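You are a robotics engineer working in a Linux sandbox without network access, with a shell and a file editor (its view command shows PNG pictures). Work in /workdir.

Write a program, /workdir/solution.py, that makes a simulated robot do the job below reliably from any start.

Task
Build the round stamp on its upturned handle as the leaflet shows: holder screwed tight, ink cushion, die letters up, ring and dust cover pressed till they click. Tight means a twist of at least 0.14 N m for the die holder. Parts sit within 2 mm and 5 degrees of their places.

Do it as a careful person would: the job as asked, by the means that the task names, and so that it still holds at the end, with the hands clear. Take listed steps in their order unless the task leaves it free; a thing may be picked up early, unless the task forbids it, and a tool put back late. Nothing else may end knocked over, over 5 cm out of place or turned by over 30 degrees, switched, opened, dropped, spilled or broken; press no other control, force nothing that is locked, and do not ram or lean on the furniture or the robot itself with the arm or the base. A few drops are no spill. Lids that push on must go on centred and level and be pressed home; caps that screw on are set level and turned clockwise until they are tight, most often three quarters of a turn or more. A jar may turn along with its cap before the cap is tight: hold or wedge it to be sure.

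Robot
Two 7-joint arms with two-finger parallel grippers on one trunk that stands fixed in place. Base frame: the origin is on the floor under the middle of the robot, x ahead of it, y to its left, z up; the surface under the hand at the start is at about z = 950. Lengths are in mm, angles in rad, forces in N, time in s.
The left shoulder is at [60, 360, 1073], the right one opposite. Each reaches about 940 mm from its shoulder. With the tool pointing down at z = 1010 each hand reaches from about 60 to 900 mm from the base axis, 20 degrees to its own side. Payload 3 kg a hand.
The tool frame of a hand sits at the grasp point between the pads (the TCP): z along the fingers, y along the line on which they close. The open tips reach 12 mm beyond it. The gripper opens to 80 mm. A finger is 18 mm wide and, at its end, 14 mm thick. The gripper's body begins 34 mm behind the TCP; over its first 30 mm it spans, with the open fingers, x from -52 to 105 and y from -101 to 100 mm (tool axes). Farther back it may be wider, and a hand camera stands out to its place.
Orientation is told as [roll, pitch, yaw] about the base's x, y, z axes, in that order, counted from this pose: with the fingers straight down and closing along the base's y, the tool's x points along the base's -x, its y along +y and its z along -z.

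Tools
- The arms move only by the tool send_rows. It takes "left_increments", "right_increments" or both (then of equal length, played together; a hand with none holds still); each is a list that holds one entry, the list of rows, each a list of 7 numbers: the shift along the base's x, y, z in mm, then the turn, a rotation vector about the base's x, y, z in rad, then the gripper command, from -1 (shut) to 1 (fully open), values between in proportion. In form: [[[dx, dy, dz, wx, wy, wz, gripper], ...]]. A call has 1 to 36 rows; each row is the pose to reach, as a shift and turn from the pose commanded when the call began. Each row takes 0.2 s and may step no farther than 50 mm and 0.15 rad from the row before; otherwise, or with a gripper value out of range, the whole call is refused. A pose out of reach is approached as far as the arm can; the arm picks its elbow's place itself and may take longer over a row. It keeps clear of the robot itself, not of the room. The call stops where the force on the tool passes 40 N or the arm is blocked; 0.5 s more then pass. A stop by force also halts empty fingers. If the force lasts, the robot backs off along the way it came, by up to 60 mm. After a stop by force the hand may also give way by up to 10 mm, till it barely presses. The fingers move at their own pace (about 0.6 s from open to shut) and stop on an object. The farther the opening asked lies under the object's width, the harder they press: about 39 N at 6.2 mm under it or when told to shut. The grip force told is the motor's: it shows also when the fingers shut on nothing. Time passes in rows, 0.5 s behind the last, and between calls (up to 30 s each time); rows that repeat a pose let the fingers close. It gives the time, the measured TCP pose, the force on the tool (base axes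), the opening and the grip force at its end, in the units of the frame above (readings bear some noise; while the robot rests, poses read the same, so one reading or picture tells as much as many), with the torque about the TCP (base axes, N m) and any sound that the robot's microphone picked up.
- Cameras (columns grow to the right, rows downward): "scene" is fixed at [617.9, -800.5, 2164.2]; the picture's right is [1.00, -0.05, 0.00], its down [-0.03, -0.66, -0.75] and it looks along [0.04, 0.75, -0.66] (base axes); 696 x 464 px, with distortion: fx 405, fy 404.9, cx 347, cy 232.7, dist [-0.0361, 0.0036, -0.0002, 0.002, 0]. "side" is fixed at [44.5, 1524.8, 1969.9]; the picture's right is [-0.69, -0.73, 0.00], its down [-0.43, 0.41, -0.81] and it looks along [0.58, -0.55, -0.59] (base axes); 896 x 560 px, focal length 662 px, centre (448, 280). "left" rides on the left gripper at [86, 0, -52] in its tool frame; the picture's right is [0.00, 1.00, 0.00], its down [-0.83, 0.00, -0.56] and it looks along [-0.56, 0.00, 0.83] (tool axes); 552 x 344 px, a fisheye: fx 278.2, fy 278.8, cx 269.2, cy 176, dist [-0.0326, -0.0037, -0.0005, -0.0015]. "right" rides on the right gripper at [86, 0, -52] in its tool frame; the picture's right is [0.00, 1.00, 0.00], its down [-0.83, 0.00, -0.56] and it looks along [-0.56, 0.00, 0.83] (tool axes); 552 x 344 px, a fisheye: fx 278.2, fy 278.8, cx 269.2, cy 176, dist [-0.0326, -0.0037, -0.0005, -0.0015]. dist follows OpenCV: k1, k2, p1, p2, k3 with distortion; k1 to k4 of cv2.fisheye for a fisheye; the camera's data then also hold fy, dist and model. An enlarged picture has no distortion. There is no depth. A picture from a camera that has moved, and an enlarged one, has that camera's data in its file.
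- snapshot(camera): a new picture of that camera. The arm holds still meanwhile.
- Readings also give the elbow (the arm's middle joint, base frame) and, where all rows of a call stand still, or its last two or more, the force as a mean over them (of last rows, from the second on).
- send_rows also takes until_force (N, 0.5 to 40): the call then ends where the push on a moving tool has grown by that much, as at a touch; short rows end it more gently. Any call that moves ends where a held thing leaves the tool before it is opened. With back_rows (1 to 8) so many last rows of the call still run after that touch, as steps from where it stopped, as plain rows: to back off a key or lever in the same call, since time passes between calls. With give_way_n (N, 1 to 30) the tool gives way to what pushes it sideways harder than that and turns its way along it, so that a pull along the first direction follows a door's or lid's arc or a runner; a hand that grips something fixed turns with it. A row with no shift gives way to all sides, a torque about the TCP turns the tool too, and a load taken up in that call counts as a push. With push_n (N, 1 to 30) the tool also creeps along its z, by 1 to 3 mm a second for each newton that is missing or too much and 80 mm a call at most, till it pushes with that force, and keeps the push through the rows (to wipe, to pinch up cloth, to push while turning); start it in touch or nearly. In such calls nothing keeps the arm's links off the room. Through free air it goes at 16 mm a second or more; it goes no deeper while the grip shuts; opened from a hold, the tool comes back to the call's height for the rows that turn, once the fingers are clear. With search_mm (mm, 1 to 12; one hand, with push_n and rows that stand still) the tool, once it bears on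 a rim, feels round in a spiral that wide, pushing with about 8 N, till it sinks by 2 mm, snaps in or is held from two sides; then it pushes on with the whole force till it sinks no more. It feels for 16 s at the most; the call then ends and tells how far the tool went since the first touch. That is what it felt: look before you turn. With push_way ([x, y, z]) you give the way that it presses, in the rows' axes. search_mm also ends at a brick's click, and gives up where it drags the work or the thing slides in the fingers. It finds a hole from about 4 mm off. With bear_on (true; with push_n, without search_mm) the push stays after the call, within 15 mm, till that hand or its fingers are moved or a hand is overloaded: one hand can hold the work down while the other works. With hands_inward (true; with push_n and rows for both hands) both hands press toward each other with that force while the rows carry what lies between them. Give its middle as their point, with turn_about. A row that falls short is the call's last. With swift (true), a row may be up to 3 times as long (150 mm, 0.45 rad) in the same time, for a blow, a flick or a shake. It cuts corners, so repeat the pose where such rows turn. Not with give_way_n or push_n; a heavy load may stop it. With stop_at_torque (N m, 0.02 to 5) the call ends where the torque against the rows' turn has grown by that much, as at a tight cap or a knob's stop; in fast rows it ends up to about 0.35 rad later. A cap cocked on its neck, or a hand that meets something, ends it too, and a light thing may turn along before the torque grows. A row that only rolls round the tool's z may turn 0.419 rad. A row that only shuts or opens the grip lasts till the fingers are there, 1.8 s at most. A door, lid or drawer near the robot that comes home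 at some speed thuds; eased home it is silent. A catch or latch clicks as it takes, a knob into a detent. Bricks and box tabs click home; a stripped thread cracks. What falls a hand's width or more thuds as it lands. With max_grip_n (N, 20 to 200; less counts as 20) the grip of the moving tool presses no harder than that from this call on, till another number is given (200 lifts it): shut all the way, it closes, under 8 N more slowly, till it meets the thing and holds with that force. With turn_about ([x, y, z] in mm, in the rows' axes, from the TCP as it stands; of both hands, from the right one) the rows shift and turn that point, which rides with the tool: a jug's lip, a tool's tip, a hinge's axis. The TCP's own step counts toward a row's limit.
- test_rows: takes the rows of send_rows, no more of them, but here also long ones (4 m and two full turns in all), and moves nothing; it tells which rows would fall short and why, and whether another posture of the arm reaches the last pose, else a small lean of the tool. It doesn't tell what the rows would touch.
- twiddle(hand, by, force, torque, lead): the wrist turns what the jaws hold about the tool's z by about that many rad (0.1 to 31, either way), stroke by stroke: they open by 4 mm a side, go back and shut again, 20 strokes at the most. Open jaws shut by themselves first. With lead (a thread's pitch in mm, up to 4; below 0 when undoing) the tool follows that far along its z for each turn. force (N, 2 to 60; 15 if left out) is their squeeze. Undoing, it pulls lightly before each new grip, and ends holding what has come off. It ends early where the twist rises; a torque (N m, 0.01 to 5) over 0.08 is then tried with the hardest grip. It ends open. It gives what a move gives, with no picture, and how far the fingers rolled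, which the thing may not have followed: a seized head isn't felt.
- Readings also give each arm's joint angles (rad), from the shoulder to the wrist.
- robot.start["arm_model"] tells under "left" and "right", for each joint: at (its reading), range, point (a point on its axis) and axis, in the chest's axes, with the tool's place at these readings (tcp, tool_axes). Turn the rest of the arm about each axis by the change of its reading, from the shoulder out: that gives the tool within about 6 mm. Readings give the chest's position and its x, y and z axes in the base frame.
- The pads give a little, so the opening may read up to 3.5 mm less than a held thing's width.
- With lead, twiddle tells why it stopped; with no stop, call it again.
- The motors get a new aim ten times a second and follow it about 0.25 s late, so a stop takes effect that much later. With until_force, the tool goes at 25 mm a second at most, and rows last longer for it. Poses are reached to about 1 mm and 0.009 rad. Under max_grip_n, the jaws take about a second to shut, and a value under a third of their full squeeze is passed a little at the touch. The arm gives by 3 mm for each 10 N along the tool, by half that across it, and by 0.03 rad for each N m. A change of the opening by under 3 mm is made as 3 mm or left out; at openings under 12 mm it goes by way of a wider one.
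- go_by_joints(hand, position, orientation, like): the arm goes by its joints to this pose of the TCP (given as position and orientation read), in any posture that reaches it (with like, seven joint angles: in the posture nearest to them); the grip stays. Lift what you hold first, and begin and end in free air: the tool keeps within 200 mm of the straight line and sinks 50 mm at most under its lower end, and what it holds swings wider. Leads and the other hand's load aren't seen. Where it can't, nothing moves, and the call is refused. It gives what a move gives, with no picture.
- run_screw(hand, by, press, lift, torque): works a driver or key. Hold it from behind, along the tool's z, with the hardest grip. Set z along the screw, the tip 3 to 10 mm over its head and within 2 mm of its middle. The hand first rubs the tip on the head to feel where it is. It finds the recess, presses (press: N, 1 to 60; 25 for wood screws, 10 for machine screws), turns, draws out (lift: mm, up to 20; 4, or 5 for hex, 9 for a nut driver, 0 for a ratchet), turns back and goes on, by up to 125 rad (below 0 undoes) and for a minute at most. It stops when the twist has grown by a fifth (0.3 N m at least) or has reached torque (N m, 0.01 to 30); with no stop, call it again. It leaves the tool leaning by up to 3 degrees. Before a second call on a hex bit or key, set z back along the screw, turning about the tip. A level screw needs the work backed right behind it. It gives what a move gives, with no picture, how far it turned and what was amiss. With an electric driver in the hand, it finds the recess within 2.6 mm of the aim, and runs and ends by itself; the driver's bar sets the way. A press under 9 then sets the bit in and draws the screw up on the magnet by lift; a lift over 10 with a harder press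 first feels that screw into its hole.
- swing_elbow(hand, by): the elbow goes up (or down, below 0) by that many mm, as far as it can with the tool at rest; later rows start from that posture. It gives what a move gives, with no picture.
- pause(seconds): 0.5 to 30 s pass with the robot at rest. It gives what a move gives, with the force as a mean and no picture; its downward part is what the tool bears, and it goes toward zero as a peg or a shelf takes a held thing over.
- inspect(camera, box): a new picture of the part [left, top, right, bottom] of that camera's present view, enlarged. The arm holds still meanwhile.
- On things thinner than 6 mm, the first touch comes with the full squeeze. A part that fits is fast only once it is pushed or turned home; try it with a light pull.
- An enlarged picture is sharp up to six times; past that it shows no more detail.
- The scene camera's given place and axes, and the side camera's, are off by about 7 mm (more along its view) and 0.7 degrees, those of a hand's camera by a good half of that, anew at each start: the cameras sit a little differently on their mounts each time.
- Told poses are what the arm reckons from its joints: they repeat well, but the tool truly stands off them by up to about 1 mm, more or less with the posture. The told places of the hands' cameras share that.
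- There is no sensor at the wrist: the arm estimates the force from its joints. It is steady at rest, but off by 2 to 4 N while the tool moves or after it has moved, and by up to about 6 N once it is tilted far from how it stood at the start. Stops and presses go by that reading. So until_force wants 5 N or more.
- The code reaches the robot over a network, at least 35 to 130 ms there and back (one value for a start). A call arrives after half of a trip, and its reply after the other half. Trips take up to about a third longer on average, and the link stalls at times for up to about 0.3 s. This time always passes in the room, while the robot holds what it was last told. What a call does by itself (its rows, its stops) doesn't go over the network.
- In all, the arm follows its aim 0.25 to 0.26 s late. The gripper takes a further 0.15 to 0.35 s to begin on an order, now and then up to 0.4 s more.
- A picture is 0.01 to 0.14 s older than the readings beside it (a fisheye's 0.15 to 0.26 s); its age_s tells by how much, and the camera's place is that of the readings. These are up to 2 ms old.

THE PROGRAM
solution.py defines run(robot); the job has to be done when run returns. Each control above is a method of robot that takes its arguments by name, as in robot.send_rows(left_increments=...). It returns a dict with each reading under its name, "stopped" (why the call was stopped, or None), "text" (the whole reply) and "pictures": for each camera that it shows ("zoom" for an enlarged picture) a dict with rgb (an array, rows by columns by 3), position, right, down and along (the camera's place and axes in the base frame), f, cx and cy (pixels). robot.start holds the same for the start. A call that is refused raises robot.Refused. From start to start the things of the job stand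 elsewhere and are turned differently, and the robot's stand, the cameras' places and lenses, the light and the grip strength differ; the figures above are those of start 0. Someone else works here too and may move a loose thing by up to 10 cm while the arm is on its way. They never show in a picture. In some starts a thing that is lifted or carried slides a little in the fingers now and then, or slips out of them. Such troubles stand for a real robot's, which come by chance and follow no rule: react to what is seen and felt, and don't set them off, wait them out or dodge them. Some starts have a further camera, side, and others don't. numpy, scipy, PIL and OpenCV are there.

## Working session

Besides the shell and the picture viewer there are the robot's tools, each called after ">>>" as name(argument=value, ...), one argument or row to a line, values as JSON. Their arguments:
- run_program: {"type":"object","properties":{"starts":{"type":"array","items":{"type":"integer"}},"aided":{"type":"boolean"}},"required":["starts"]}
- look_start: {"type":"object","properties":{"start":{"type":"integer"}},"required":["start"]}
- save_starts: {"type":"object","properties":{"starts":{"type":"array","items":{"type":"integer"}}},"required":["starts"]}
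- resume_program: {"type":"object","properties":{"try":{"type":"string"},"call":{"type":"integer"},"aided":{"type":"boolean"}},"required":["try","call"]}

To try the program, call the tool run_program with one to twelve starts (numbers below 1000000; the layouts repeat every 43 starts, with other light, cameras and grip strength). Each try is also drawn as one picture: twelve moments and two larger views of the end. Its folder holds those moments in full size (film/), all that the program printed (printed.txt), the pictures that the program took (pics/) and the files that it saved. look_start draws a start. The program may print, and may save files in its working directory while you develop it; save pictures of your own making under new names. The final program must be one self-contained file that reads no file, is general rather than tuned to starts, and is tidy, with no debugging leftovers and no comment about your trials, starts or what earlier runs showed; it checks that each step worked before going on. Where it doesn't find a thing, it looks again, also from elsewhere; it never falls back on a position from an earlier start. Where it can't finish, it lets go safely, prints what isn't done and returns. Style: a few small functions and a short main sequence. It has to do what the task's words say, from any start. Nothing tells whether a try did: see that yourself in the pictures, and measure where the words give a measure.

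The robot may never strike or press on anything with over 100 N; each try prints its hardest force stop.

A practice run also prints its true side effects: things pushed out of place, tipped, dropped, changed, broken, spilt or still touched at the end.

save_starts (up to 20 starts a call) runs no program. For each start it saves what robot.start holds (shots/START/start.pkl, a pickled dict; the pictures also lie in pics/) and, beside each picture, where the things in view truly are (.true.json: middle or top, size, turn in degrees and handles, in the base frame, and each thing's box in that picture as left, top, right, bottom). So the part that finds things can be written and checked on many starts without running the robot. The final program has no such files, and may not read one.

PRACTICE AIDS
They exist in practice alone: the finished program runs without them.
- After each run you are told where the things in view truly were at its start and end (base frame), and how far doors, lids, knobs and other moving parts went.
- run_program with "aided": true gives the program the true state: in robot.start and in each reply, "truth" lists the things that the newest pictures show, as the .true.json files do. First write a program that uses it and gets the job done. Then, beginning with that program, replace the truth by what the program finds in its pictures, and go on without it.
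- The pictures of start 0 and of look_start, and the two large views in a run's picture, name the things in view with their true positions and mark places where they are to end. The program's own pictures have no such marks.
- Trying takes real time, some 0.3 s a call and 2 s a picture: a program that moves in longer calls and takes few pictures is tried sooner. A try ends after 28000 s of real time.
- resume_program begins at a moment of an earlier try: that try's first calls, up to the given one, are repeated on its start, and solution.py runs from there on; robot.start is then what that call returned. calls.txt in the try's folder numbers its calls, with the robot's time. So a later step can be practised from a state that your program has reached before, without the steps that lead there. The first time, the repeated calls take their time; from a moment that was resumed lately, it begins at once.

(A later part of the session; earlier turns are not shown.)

View /workdir/pics/a.png

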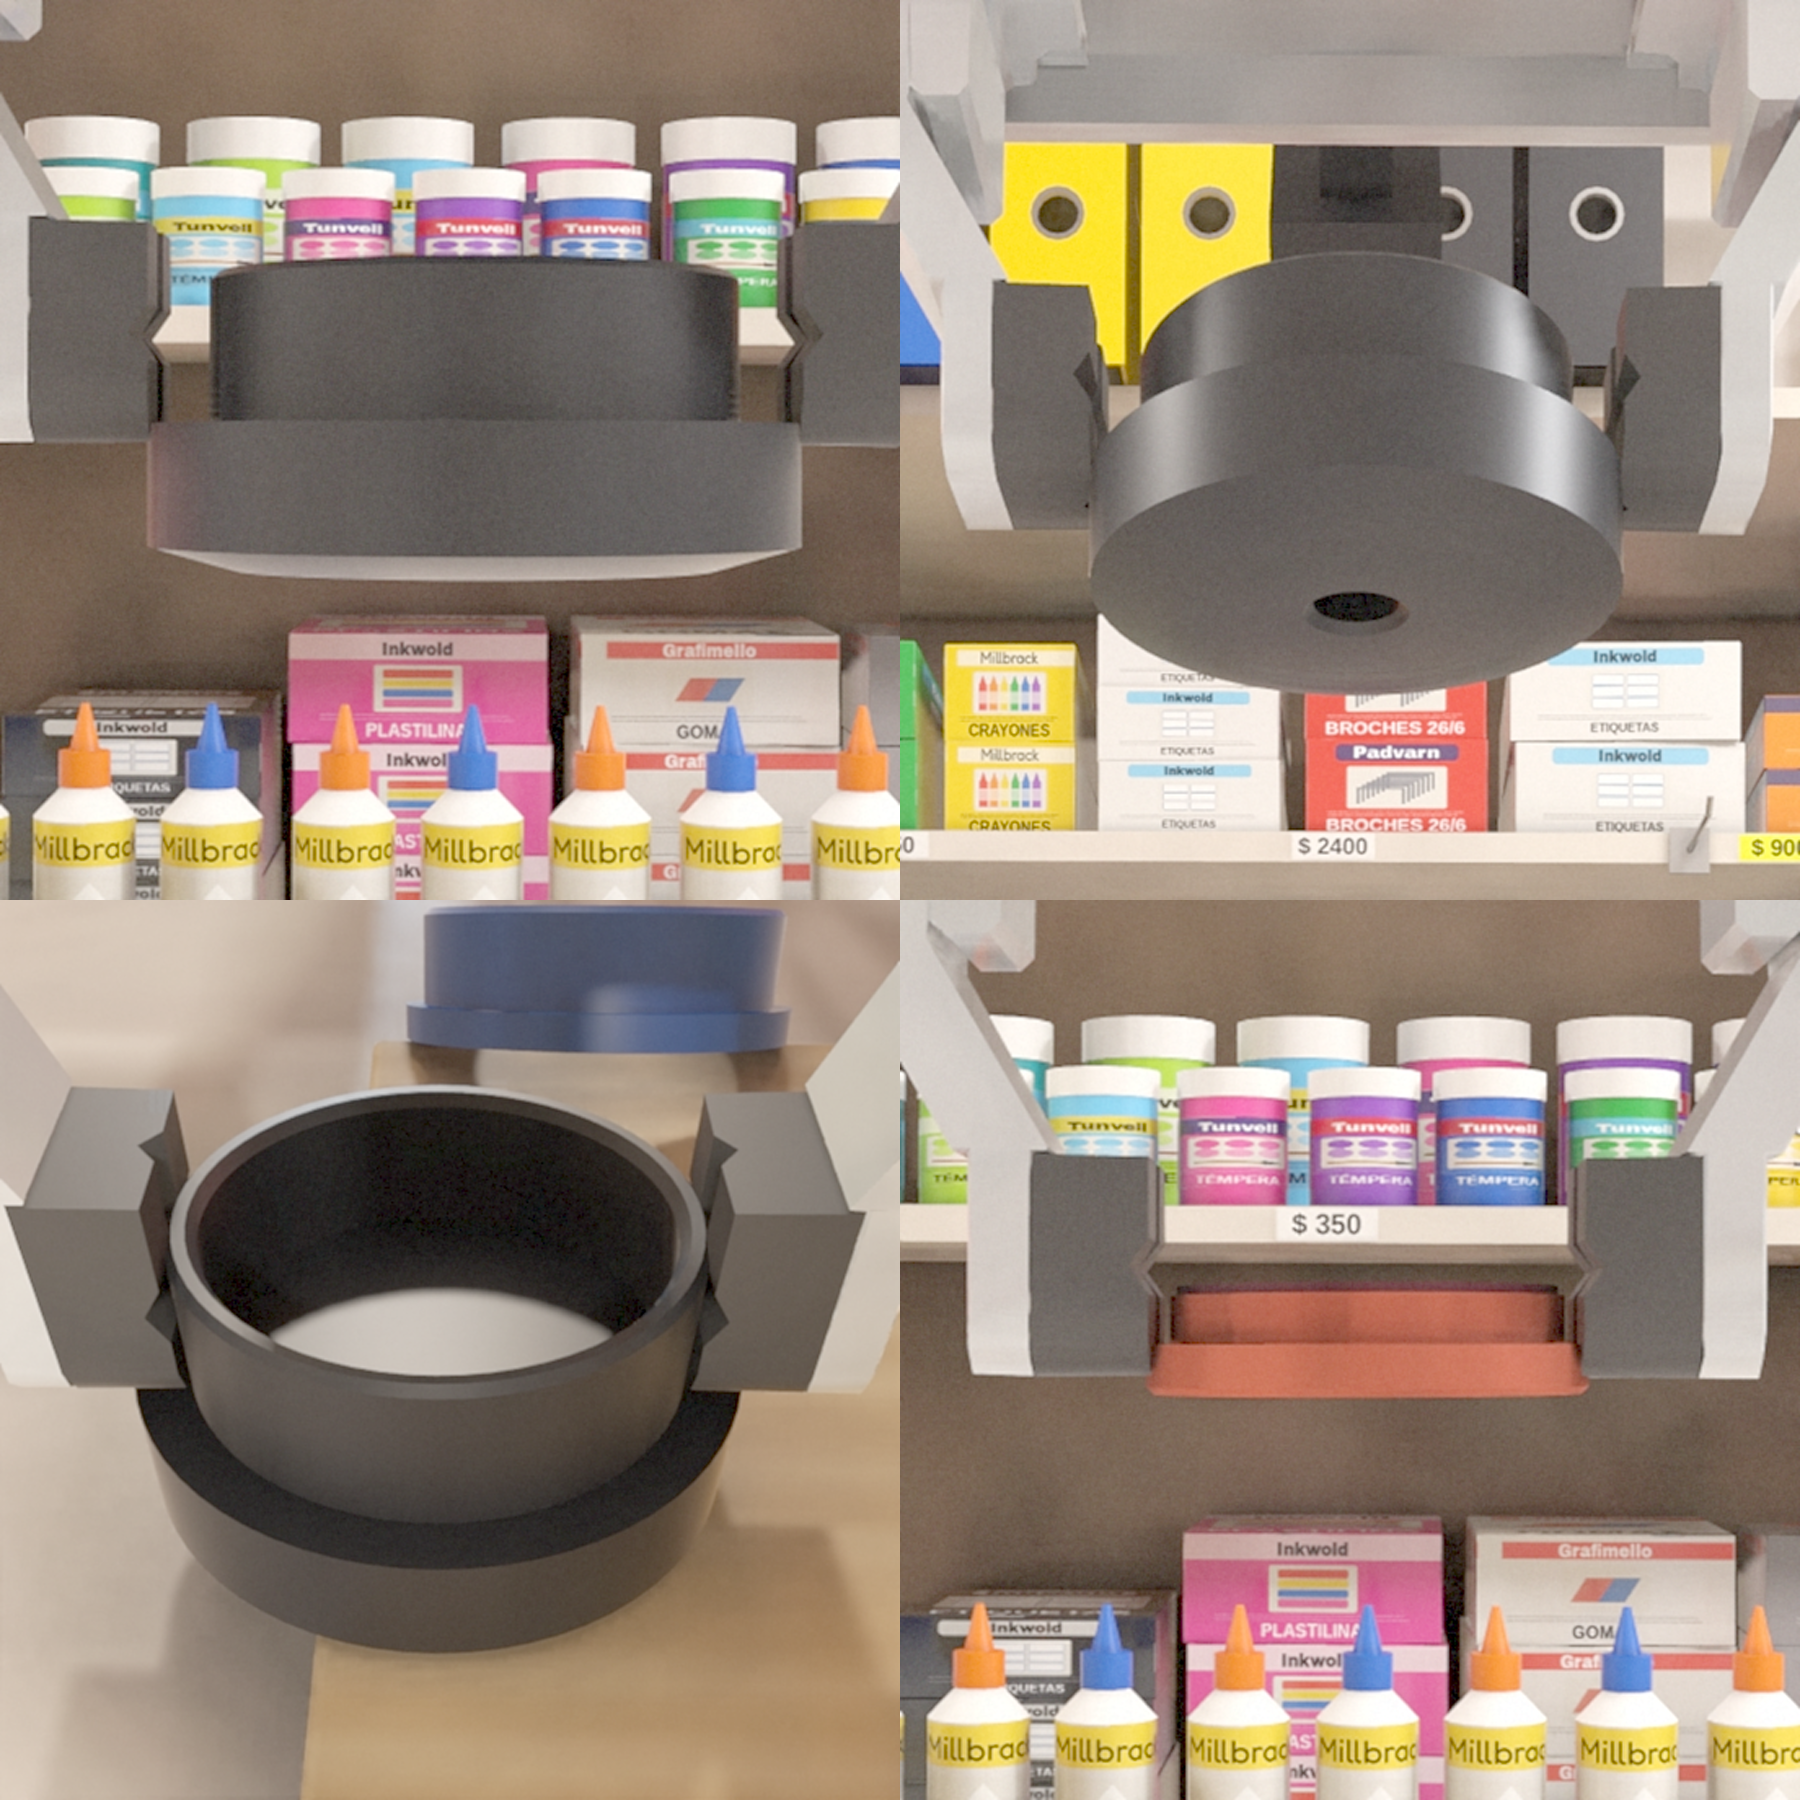

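```bash
cd /workdir && ls && ls dev runs && cat dev/base.py && cat solution.py && cat dev/mont.py && cat tab.py
```

```text
dev
pics
runs
shots
solution.py
start0
tab.py
tab2.py
tab3.py
dev:
__pycache__
base.py
mont.py

runs:
002_start1
005_start2
006_start2
007_start2
008_start2
009_start45
010_start37
011_start37
012_start37
013_start37
014_start37
015_start37
import numpy as np, cv2, os, pickle, time
from scipy.spatial.transform import Rotation as Rot
R0=np.diag([-1.,1.,-1.])
def split(R):
    """tilt rotvec (horizontal) and yaw in (-2.0, 4.28)"""
    up=-R[:,2]; ax=np.cross([0,0,1.],up); s=np.linalg.norm(ax)
    t=ax/s*np.arctan2(s,up[2]) if s>1e-9 else np.zeros(3)
    M=Rot.from_rotvec(-t).as_matrix()@R@R0
    return t,np.arctan2(M[1,0],M[0,0])
def join(t,yaw): return Rot.from_rotvec(t).as_matrix()@Rot.from_rotvec([0,0,yaw]).as_matrix()@R0
class Rig:
    def __init__(s,robot):
        s.r=robot; s.last=robot.start; s.truth={}; s.n=0
        s.note(robot.start)
        s.g={h:(1.0 if s.last[h+'_finger_force']<5 else -1) for h in('left','right')}
    def note(s,rep):
        if 'left_position' in rep: s.last=rep
        tr=rep.get('truth')
        if tr:
            for t in tr: s.truth[t['name']]=t
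        return rep
    def pose(s,h):
        return np.array(s.last[h+'_position'],float), Rot.from_euler('xyz',s.last[h+'_orientation']).as_matrix()@R0
    def move(s,h,p=None,R=None,g=None,step=45,astep=0.13,hold=0,check=True,fine=False,**kw):
        p0,Ra=s.pose(h)
        p=p0 if p is None else np.array(p,float); R=Ra if R is None else R
        if g is not None: s.g[h]=g
        (t0,y0),(t1,y1)=split(Ra),split(R); d=p-p0
        n=max(1,int(np.ceil(max(np.linalg.norm(d)/step,np.hypot(np.linalg.norm(t1-t0),y1-y0)/astep))))
        if abs(y1-y0)>2.6:
            s.move(h,(p0+p)/2,join((t0+t1)/2,(y0+y1)/2),step=step,astep=astep); return s.move(h,p,R,step=step,astep=astep,hold=hold,fine=fine)
        rows=[[*(d*f),*Rot.from_matrix(join(t0+(t1-t0)*f,y0+(y1-y0)*f)@Ra.T).as_rotvec(),s.g[h]] for f in np.arange(1,n+1)/n]
        rows+= [rows[-1]]*hold
        rep=s.rows(h,rows,**kw)
        if check and not kw:
            q,Q=s.pose(h)
            if np.linalg.norm(q-p)>8 or Rot.from_matrix(Q@R.T).magnitude()>0.06: raise RuntimeError('short '+rep['text'])
        if fine: rep=s.move(h,p,R,hold=1)
        return rep
    def rows(s,h,rows,**kw):
        return s.note(s.r.send_rows(**{h+'_increments':[[[float(x) for x in r] for r in rows]]},**kw))
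    def cam(s,h):
        p,R=s.pose(h)
        return dict(f=278.2,fy=278.8,cx=269.2,cy=176.,dist=[-0.0326,-0.0037,-0.0005,-0.0015],model='fisheye',position=p+R@[86,0,-52],right=R@[0,1,0],down=R@[-.8275,0,-.5615],along=R@[-.5615,0,.8275])
    def save(s,z,h,name):
        z=dict(z); z['pose']=s.pose(h); z['hand']=h; z['last']={k:v for k,v in s.last.items() if k not in('pictures',)}; z['truth']=dict(s.truth)
        s.n+=1
        name=f'{s.n:03d}_{name}'.replace(' ','_')
        pickle.dump(z,open(name+'.pkl','wb')); cv2.imwrite(name+'.png',z['rgb'][...,::-1])
        return z
    def snap(s,h,name):
        return s.save(s.note(s.r.snapshot(camera=h))['pictures'][h],h,name)
    def look(s,h,pt,rad,name):
        c=s.cam(h)
        u,v=project(c,pt); half=max(46,278*rad/np.linalg.norm(np.array(pt)-c['position']))
        rep=s.note(s.r.inspect(camera=h,box=[max(0,int(u-half)),max(0,int(v-half)),min(552,int(u+half)),min(344,int(v+half))]))
        return s.save(rep['pictures']['zoom'],h,name)
    def brief(s,rep,h):
        extra=[l for l in rep['text'].split('\n') if not l.startswith(('left_','right_','chest','head','t:','left joints','right joints'))]
        return f"t={rep['t']} p={rep[h+'_position']} o={rep[h+'_orientation']} F={rep[h+'_ft_force']} T={rep[h+'_torque']} w={rep[h+'_grip_width']} ff={rep[h+'_finger_force']} stop={rep['stopped']} {extra}"
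def project(c,P):
    d=np.array(P,float)-c['position']; x,y,z=d@c['right'],d@c['down'],d@c['along']
    if c.get('model')=='fisheye':
        r=np.hypot(x,y); th=np.arctan2(r,z); k=c['dist']
        t=th*(1+k[0]*th**2+k[1]*th**4+k[2]*th**6+k[3]*th**8)
        return c['cx']+c['f']*t*x/r, c['cy']+c['fy']*t*y/r
    return c['cx']+c['f']*x/z,c['cy']+c.get('fy',c['f'])*y/z
def ori(yaw=0,pitch=0,roll=0):
    return Rot.from_euler('xyz',[roll,pitch,yaw]).as_matrix()@R0
import sys; sys.path.insert(0,'/workdir/dev')
from base import *
def run(robot):
    g=Rig(robot); h='right'
    g.note(robot.pause(seconds=0.5)); g.g={'left':1,'right':-1}
    def tr(tag,rep):
        g.look(h,g.pose(h)[0]-[0,0,30],50,tag)
        a,b=[g.truth[n] for n in('stamp handle','die holder')]
        print(tag,'Tz',rep['right_torque'][2],rep['left_torque'][2],'yaw',rep['right_orientation'][2],(rep['stopped'] or '')[30:90],a['yaw'],b['yaw'],'rel',(b['yaw']-a['yaw'])%360, [l for l in rep['text'].split('\n') if 'heard' in l])
    for k in range(8):
        F=g.last[h+'_ft_force'][2]
        if F<4: break
        g.rows(h,[[0,0,(F-2)*0.3,0,0,0,-1]]*2)
    g.move('left',[380,200,1130],ori(-np.pi/2,-0.9))
    g.move(h,[380,-80,1031+140],ori(1.5),step=20,fine=True)
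    for thr in (0.05,0.08,0.12,0.16):
        o=[]
        for k in range(4):
            rep=g.rows(h,[[0,0,0,0,0,-0.03*(i+1),-1] for i in range(20)],stop_at_torque=thr)
            o.append(round(1.5-rep['right_orientation'][2],2)); g.move(h,[380,-80,1171],ori(1.5))
        print('free',thr,o)
    g.move(h,[380,-80,1171],ori(1.5),fine=True)
    R=ori(-np.pi/2,-np.pi/2+0.1)
    g.move('left',[380,10,1110],R); g.look('left',[380,-80,1120],50,'pre')
    g.move('left',[380,-78,1102],R,step=15,fine=True)
    rep=g.move('left',g=-1,hold=4); print(g.brief(rep,'left')); tr('held',rep)
    for k in range(24):
        rep=g.rows(h,[[0,0,0,0,0,-0.035*(i+1),-1] for i in range(2)]); tr('step',rep)
import sys,glob,cv2,numpy as np
def mont(files,out='/workdir/pics/a.png',cols=3,size=552,rot=True):
    ims=[]
    for f in files:
        im=cv2.imread(f) if isinstance(f,str) else f
        if rot: im=cv2.rotate(im,cv2.ROTATE_180)
        k=size/max(im.shape[:2]); im=cv2.resize(im,None,fx=k,fy=k,interpolation=cv2.INTER_AREA if k<1 else cv2.INTER_CUBIC)
        if isinstance(f,str): cv2.putText(im,'/'.join(f.split('/')[-2:])[:-4][-44:],(4,16),0,0.5,(0,255,255),1)
        ims.append(im)
    H=max(i.shape[0] for i in ims)
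    ims=[cv2.copyMakeBorder(i,0,H-i.shape[0],0,size-i.shape[1],0) for i in ims]
    cols=min(cols,len(ims))
    while len(ims)%cols: ims.append(np.zeros_like(ims[0]))
    cv2.imwrite(out,np.vstack([np.hstack(ims[i:i+cols]) for i in range(0,len(ims),cols)]))
if __name__=='__main__':
    mont(sys.argv[3:],cols=int(sys.argv[1]),size=int(sys.argv[2]))
import json,pickle,glob,os
def things(s):
    T={}
    for f in glob.glob(f'shots/{s}/pics/*.true.json'):
        for t in json.load(open(f))['things']: T.setdefault(t['name'],t)
    return T
if __name__=='__main__':
  for s in range(48):
    if not os.path.exists(f'shots/{s}'): continue
    T=things(s); S=pickle.load(open(f'shots/{s}/start.pkl','rb'))
    print(s,'L',S['left_position'],'R',S['right_position'],'side' in S['pictures'], S['pictures']['scene']['position'], S['pictures']['scene']['f'],S['pictures']['right']['f'],S['pictures']['right']['rgb'].shape, S['chest position'])
    for n in ['stamp parts board','stamp handle','die holder','ink cushion','rubber die','retaining ring','dust cover','round stamp leaflet']:
        t=T.get(n)
        print('   ',n.ljust(20),t and (t['centre'],t['size'],t['yaw'],t['tilt'],t['foot_top_z']))
```

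View /workdir/start0/pics/000_scene.png

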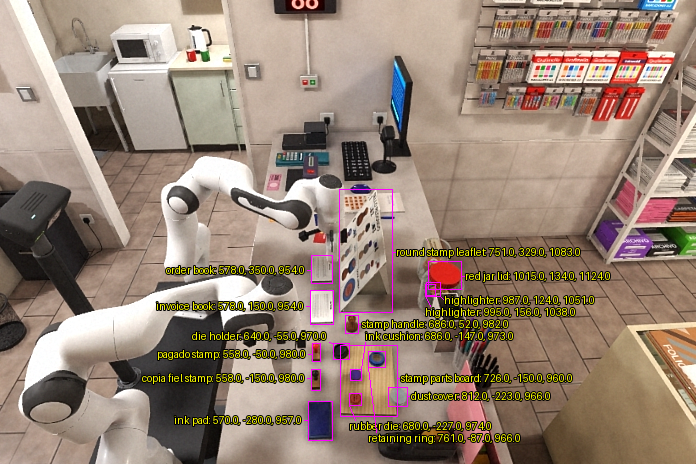

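View /workdir/start0/pics/000_right.png

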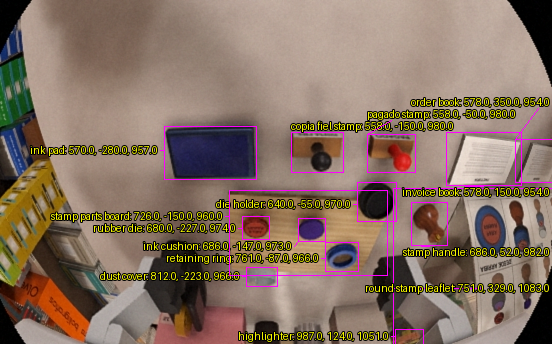

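View /workdir/start0/pics/000_left.png

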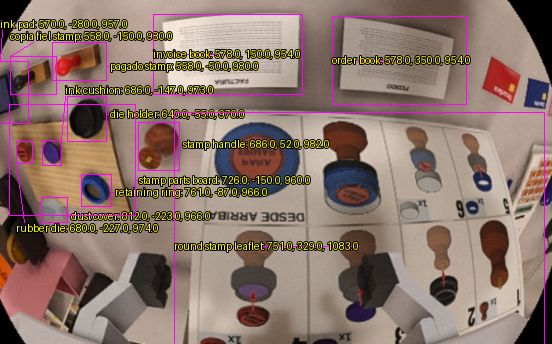

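```bash
cd /workdir && ls runs/006_start2 runs/006_start2/pics runs/010_start37 runs/008_start2 runs/009_start45 | head -200; ls shots/0 shots/0/pics; python3 -c "
import json
print(json.dumps(json.load(open('shots/0/pics/'+[f for f in __import__('os').listdir('shots/0/pics') if f.endswith('right.true.json')][0])))[:2500])"
```

```text
runs/006_start2:
calls.txt
film
film.png
pics
printed.txt
solution.py

runs/006_start2/pics:
000_left.json
000_left.png
000_right.json
000_right.png
000_scene.json
000_scene.png
000_side.json
000_side.png
002_left.json
002_left.png
003_zoom.json
003_zoom.png
007_right.json
007_right.png
008_zoom.json
008_zoom.png
011_right.json
011_right.png
012_zoom.json
012_zoom.png
016_right.json
016_right.png
017_zoom.json
017_zoom.png
020_right.json
020_right.png
021_zoom.json
021_zoom.png
025_right.json
025_right.png
026_zoom.json
026_zoom.png
029_right.json
029_right.png
030_zoom.json
030_zoom.png

runs/008_start2:
001_cal.pkl
001_cal.png
002_cal.pkl
002_cal.png
003_cal.pkl
003_cal.png
004_cal.pkl
004_cal.png
005_cal.pkl
005_cal.png
006_cal.pkl
006_cal.png
007_cal.pkl
007_cal.png
008_die_holder_hand.pkl
008_die_holder_hand.png
009_die_holder_side.pkl
009_die_holder_side.png
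010_die_holder_under.pkl
010_die_holder_under.png
calls.txt
film
film.png
pics
printed.txt
solution.py

runs/009_start45:
001_die_holder_grip.pkl
001_die_holder_grip.png
002_die_holder_hand.pkl
002_die_holder_hand.png
calls.txt
film
film.png
pics
printed.txt
solution.py

runs/010_start37:
001_die_holder_grip.pkl
001_die_holder_grip.png
002_die_holder_hand.pkl
002_die_holder_hand.png
003_die_holder_side.pkl
003_die_holder_side.png
004_die_holder_under.pkl
004_die_holder_under.png
005_ink_cushion_grip.pkl
005_ink_cushion_grip.png
006_ink_cushion_hand.pkl
006_ink_cushion_hand.png
007_ink_cushion_side.pkl
007_ink_cushion_side.png
008_ink_cushion_under.pkl
008_ink_cushion_under.png
009_rubber_die_grip.pkl
009_rubber_die_grip.png
010_rubber_die_hand.pkl
010_rubber_die_hand.png
011_rubber_die_side.pkl
011_rubber_die_side.png
012_rubber_die_under.pkl
012_rubber_die_under.png
013_dust_cover_grip.pkl
013_dust_cover_grip.png
014_dust_cover_hand.pkl
014_dust_cover_hand.png
015_dust_cover_side.pkl
015_dust_cover_side.png
016_dust_cover_under.pkl
016_dust_cover_under.png
017_stamp_handle_grip.pkl
017_stamp_handle_grip.png
018_stamp_handle_hand.pkl
018_stamp_handle_hand.png
019_stamp_handle_side.pkl
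019_stamp_handle_side.png
020_stamp_handle_under.pkl
020_stamp_handle_under.png
021_end.pkl
021_end.png
calls.txt
film
film.png
pics
printed.txt
solution.py
shots/0:
pics
start.pkl

shots/0/pics:
000_left.json
000_left.png
000_left.true.json
000_right.json
000_right.png
000_right.true.json
000_scene.json
000_scene.png
000_scene.true.json
000_side.json
000_side.png
000_side.true.json
{"time_s": 0.0, "things": [{"name": "stamp handle", "centre": [686.0, 52.0, 982.0], "size": [46.0, 46.0, 64.0], "yaw": -61.0, "tilt": 0, "foot_top_z": [950.0, 1014.0], "box": [411, 202, 447, 245]}, {"name": "ink cushion", "centre": [686.0, -147.0, 973.0], "size": [38.0, 38.0, 7.0], "yaw": -94.0, "tilt": 0, "foot_top_z": [970.0, 977.0], "box": [298, 218, 325, 241]}, {"name": "rubber die", "centre": [680.0, -227.0, 974.0], "size": [38.0, 38.0, 9.0], "yaw": -94.0, "tilt": 0, "foot_top_z": [970.0, 979.0], "box": [242, 216, 269, 239]}, {"name": "die holder", "centre": [640.0, -55.0, 970.0], "size": [54.0, 54.0, 24.0], "yaw": 42.0, "tilt": 17, "foot_top_z": [947.0, 993.0], "box": [357, 182, 396, 221]}, {"name": "retaining ring", "centre": [761.0, -87.0, 966.0], "size": [54.0, 54.0, 15.0], "yaw": -136.0, "tilt": 0, "foot_top_z": [959.0, 974.0], "box": [325, 242, 358, 271]}, {"name": "dust cover", "centre": [812.0, -223.0, 966.0], "size": [54.0, 54.0, 18.0], "yaw": 42.0, "tilt": 17, "foot_top_z": [947.0, 986.0], "box": [246, 267, 277, 286]}, {"name": "copia fiel stamp", "centre": [558.0, -150.0, 980.0], "size": [60.0, 28.0, 60.0], "yaw": -90.0, "tilt": 0, "foot_top_z": [950.0, 1010.0], "box": [291, 132, 343, 172]}, {"name": "round stamp leaflet", "centre": [751.0, 329.0, 1083.0], "size": [420.0, 193.0, 265.0], "yaw": -92.0, "tilt": 0, "foot_top_z": [950.0, 1215.0], "box": [393, 188, 568, 393]}, {"name":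 "invoice book", "centre": [578.0, 150.0, 954.0], "size": [150.0, 85.0, 8.0], "yaw": -90.0, "tilt": 0, "foot_top_z": [950.0, 958.0], "box": [446, 132, 521, 185]}, {"name": "ink pad", "centre": [570.0, -280.0, 957.0], "size": [110.0, 70.0, 15.0], "yaw": -90.0, "tilt": 0, "foot_top_z": [950.0, 965.0], "box": [164, 126, 256, 179]}, {"name": "pagado stamp", "centre": [558.0, -50.0, 980.0], "size": [60.0, 28.0, 60.0], "yaw": -90.0, "tilt": 0, "foot_top_z": [950.0, 1010.0], "box": [367, 134, 415, 172]}, {"name": "order book", "centre": [578.0, 350.0, 954.0], "size": [150.0, 85.0, 8.0], "yaw": -90.0, "tilt": 0, "foot_top_z": [950.0, 958.0], "box": [515, 139, 562, 182]}, {"name": "stamp parts board", "centre": [726.0, -150.0, 960.0], "size": [240.0, 170.0, 20.0], "yaw": -94.0, "tilt": 0, "foot_top_z": [950.0, 970.0], "box": [229, 190, 387, 275]}, {"name": "highlighter", "centre": [987.0, 124.0, 1051.0], "size": [22.0, 82.0, 13.0], "yaw": 19.0, "tilt": 0, "foot_top_z": [1045.0, 1058.0], "box": [395, 329, 423, 345]}, {"name": "red jar lid", "centre": [1015.0, 134.0, 1124.0], 
```

```bash
cd /workdir && python3 dev/mont.py 4 420 runs/006_start2/pics/*zoom.png runs/006_start2/pics/007_right.png
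```

```text
(no output)
```

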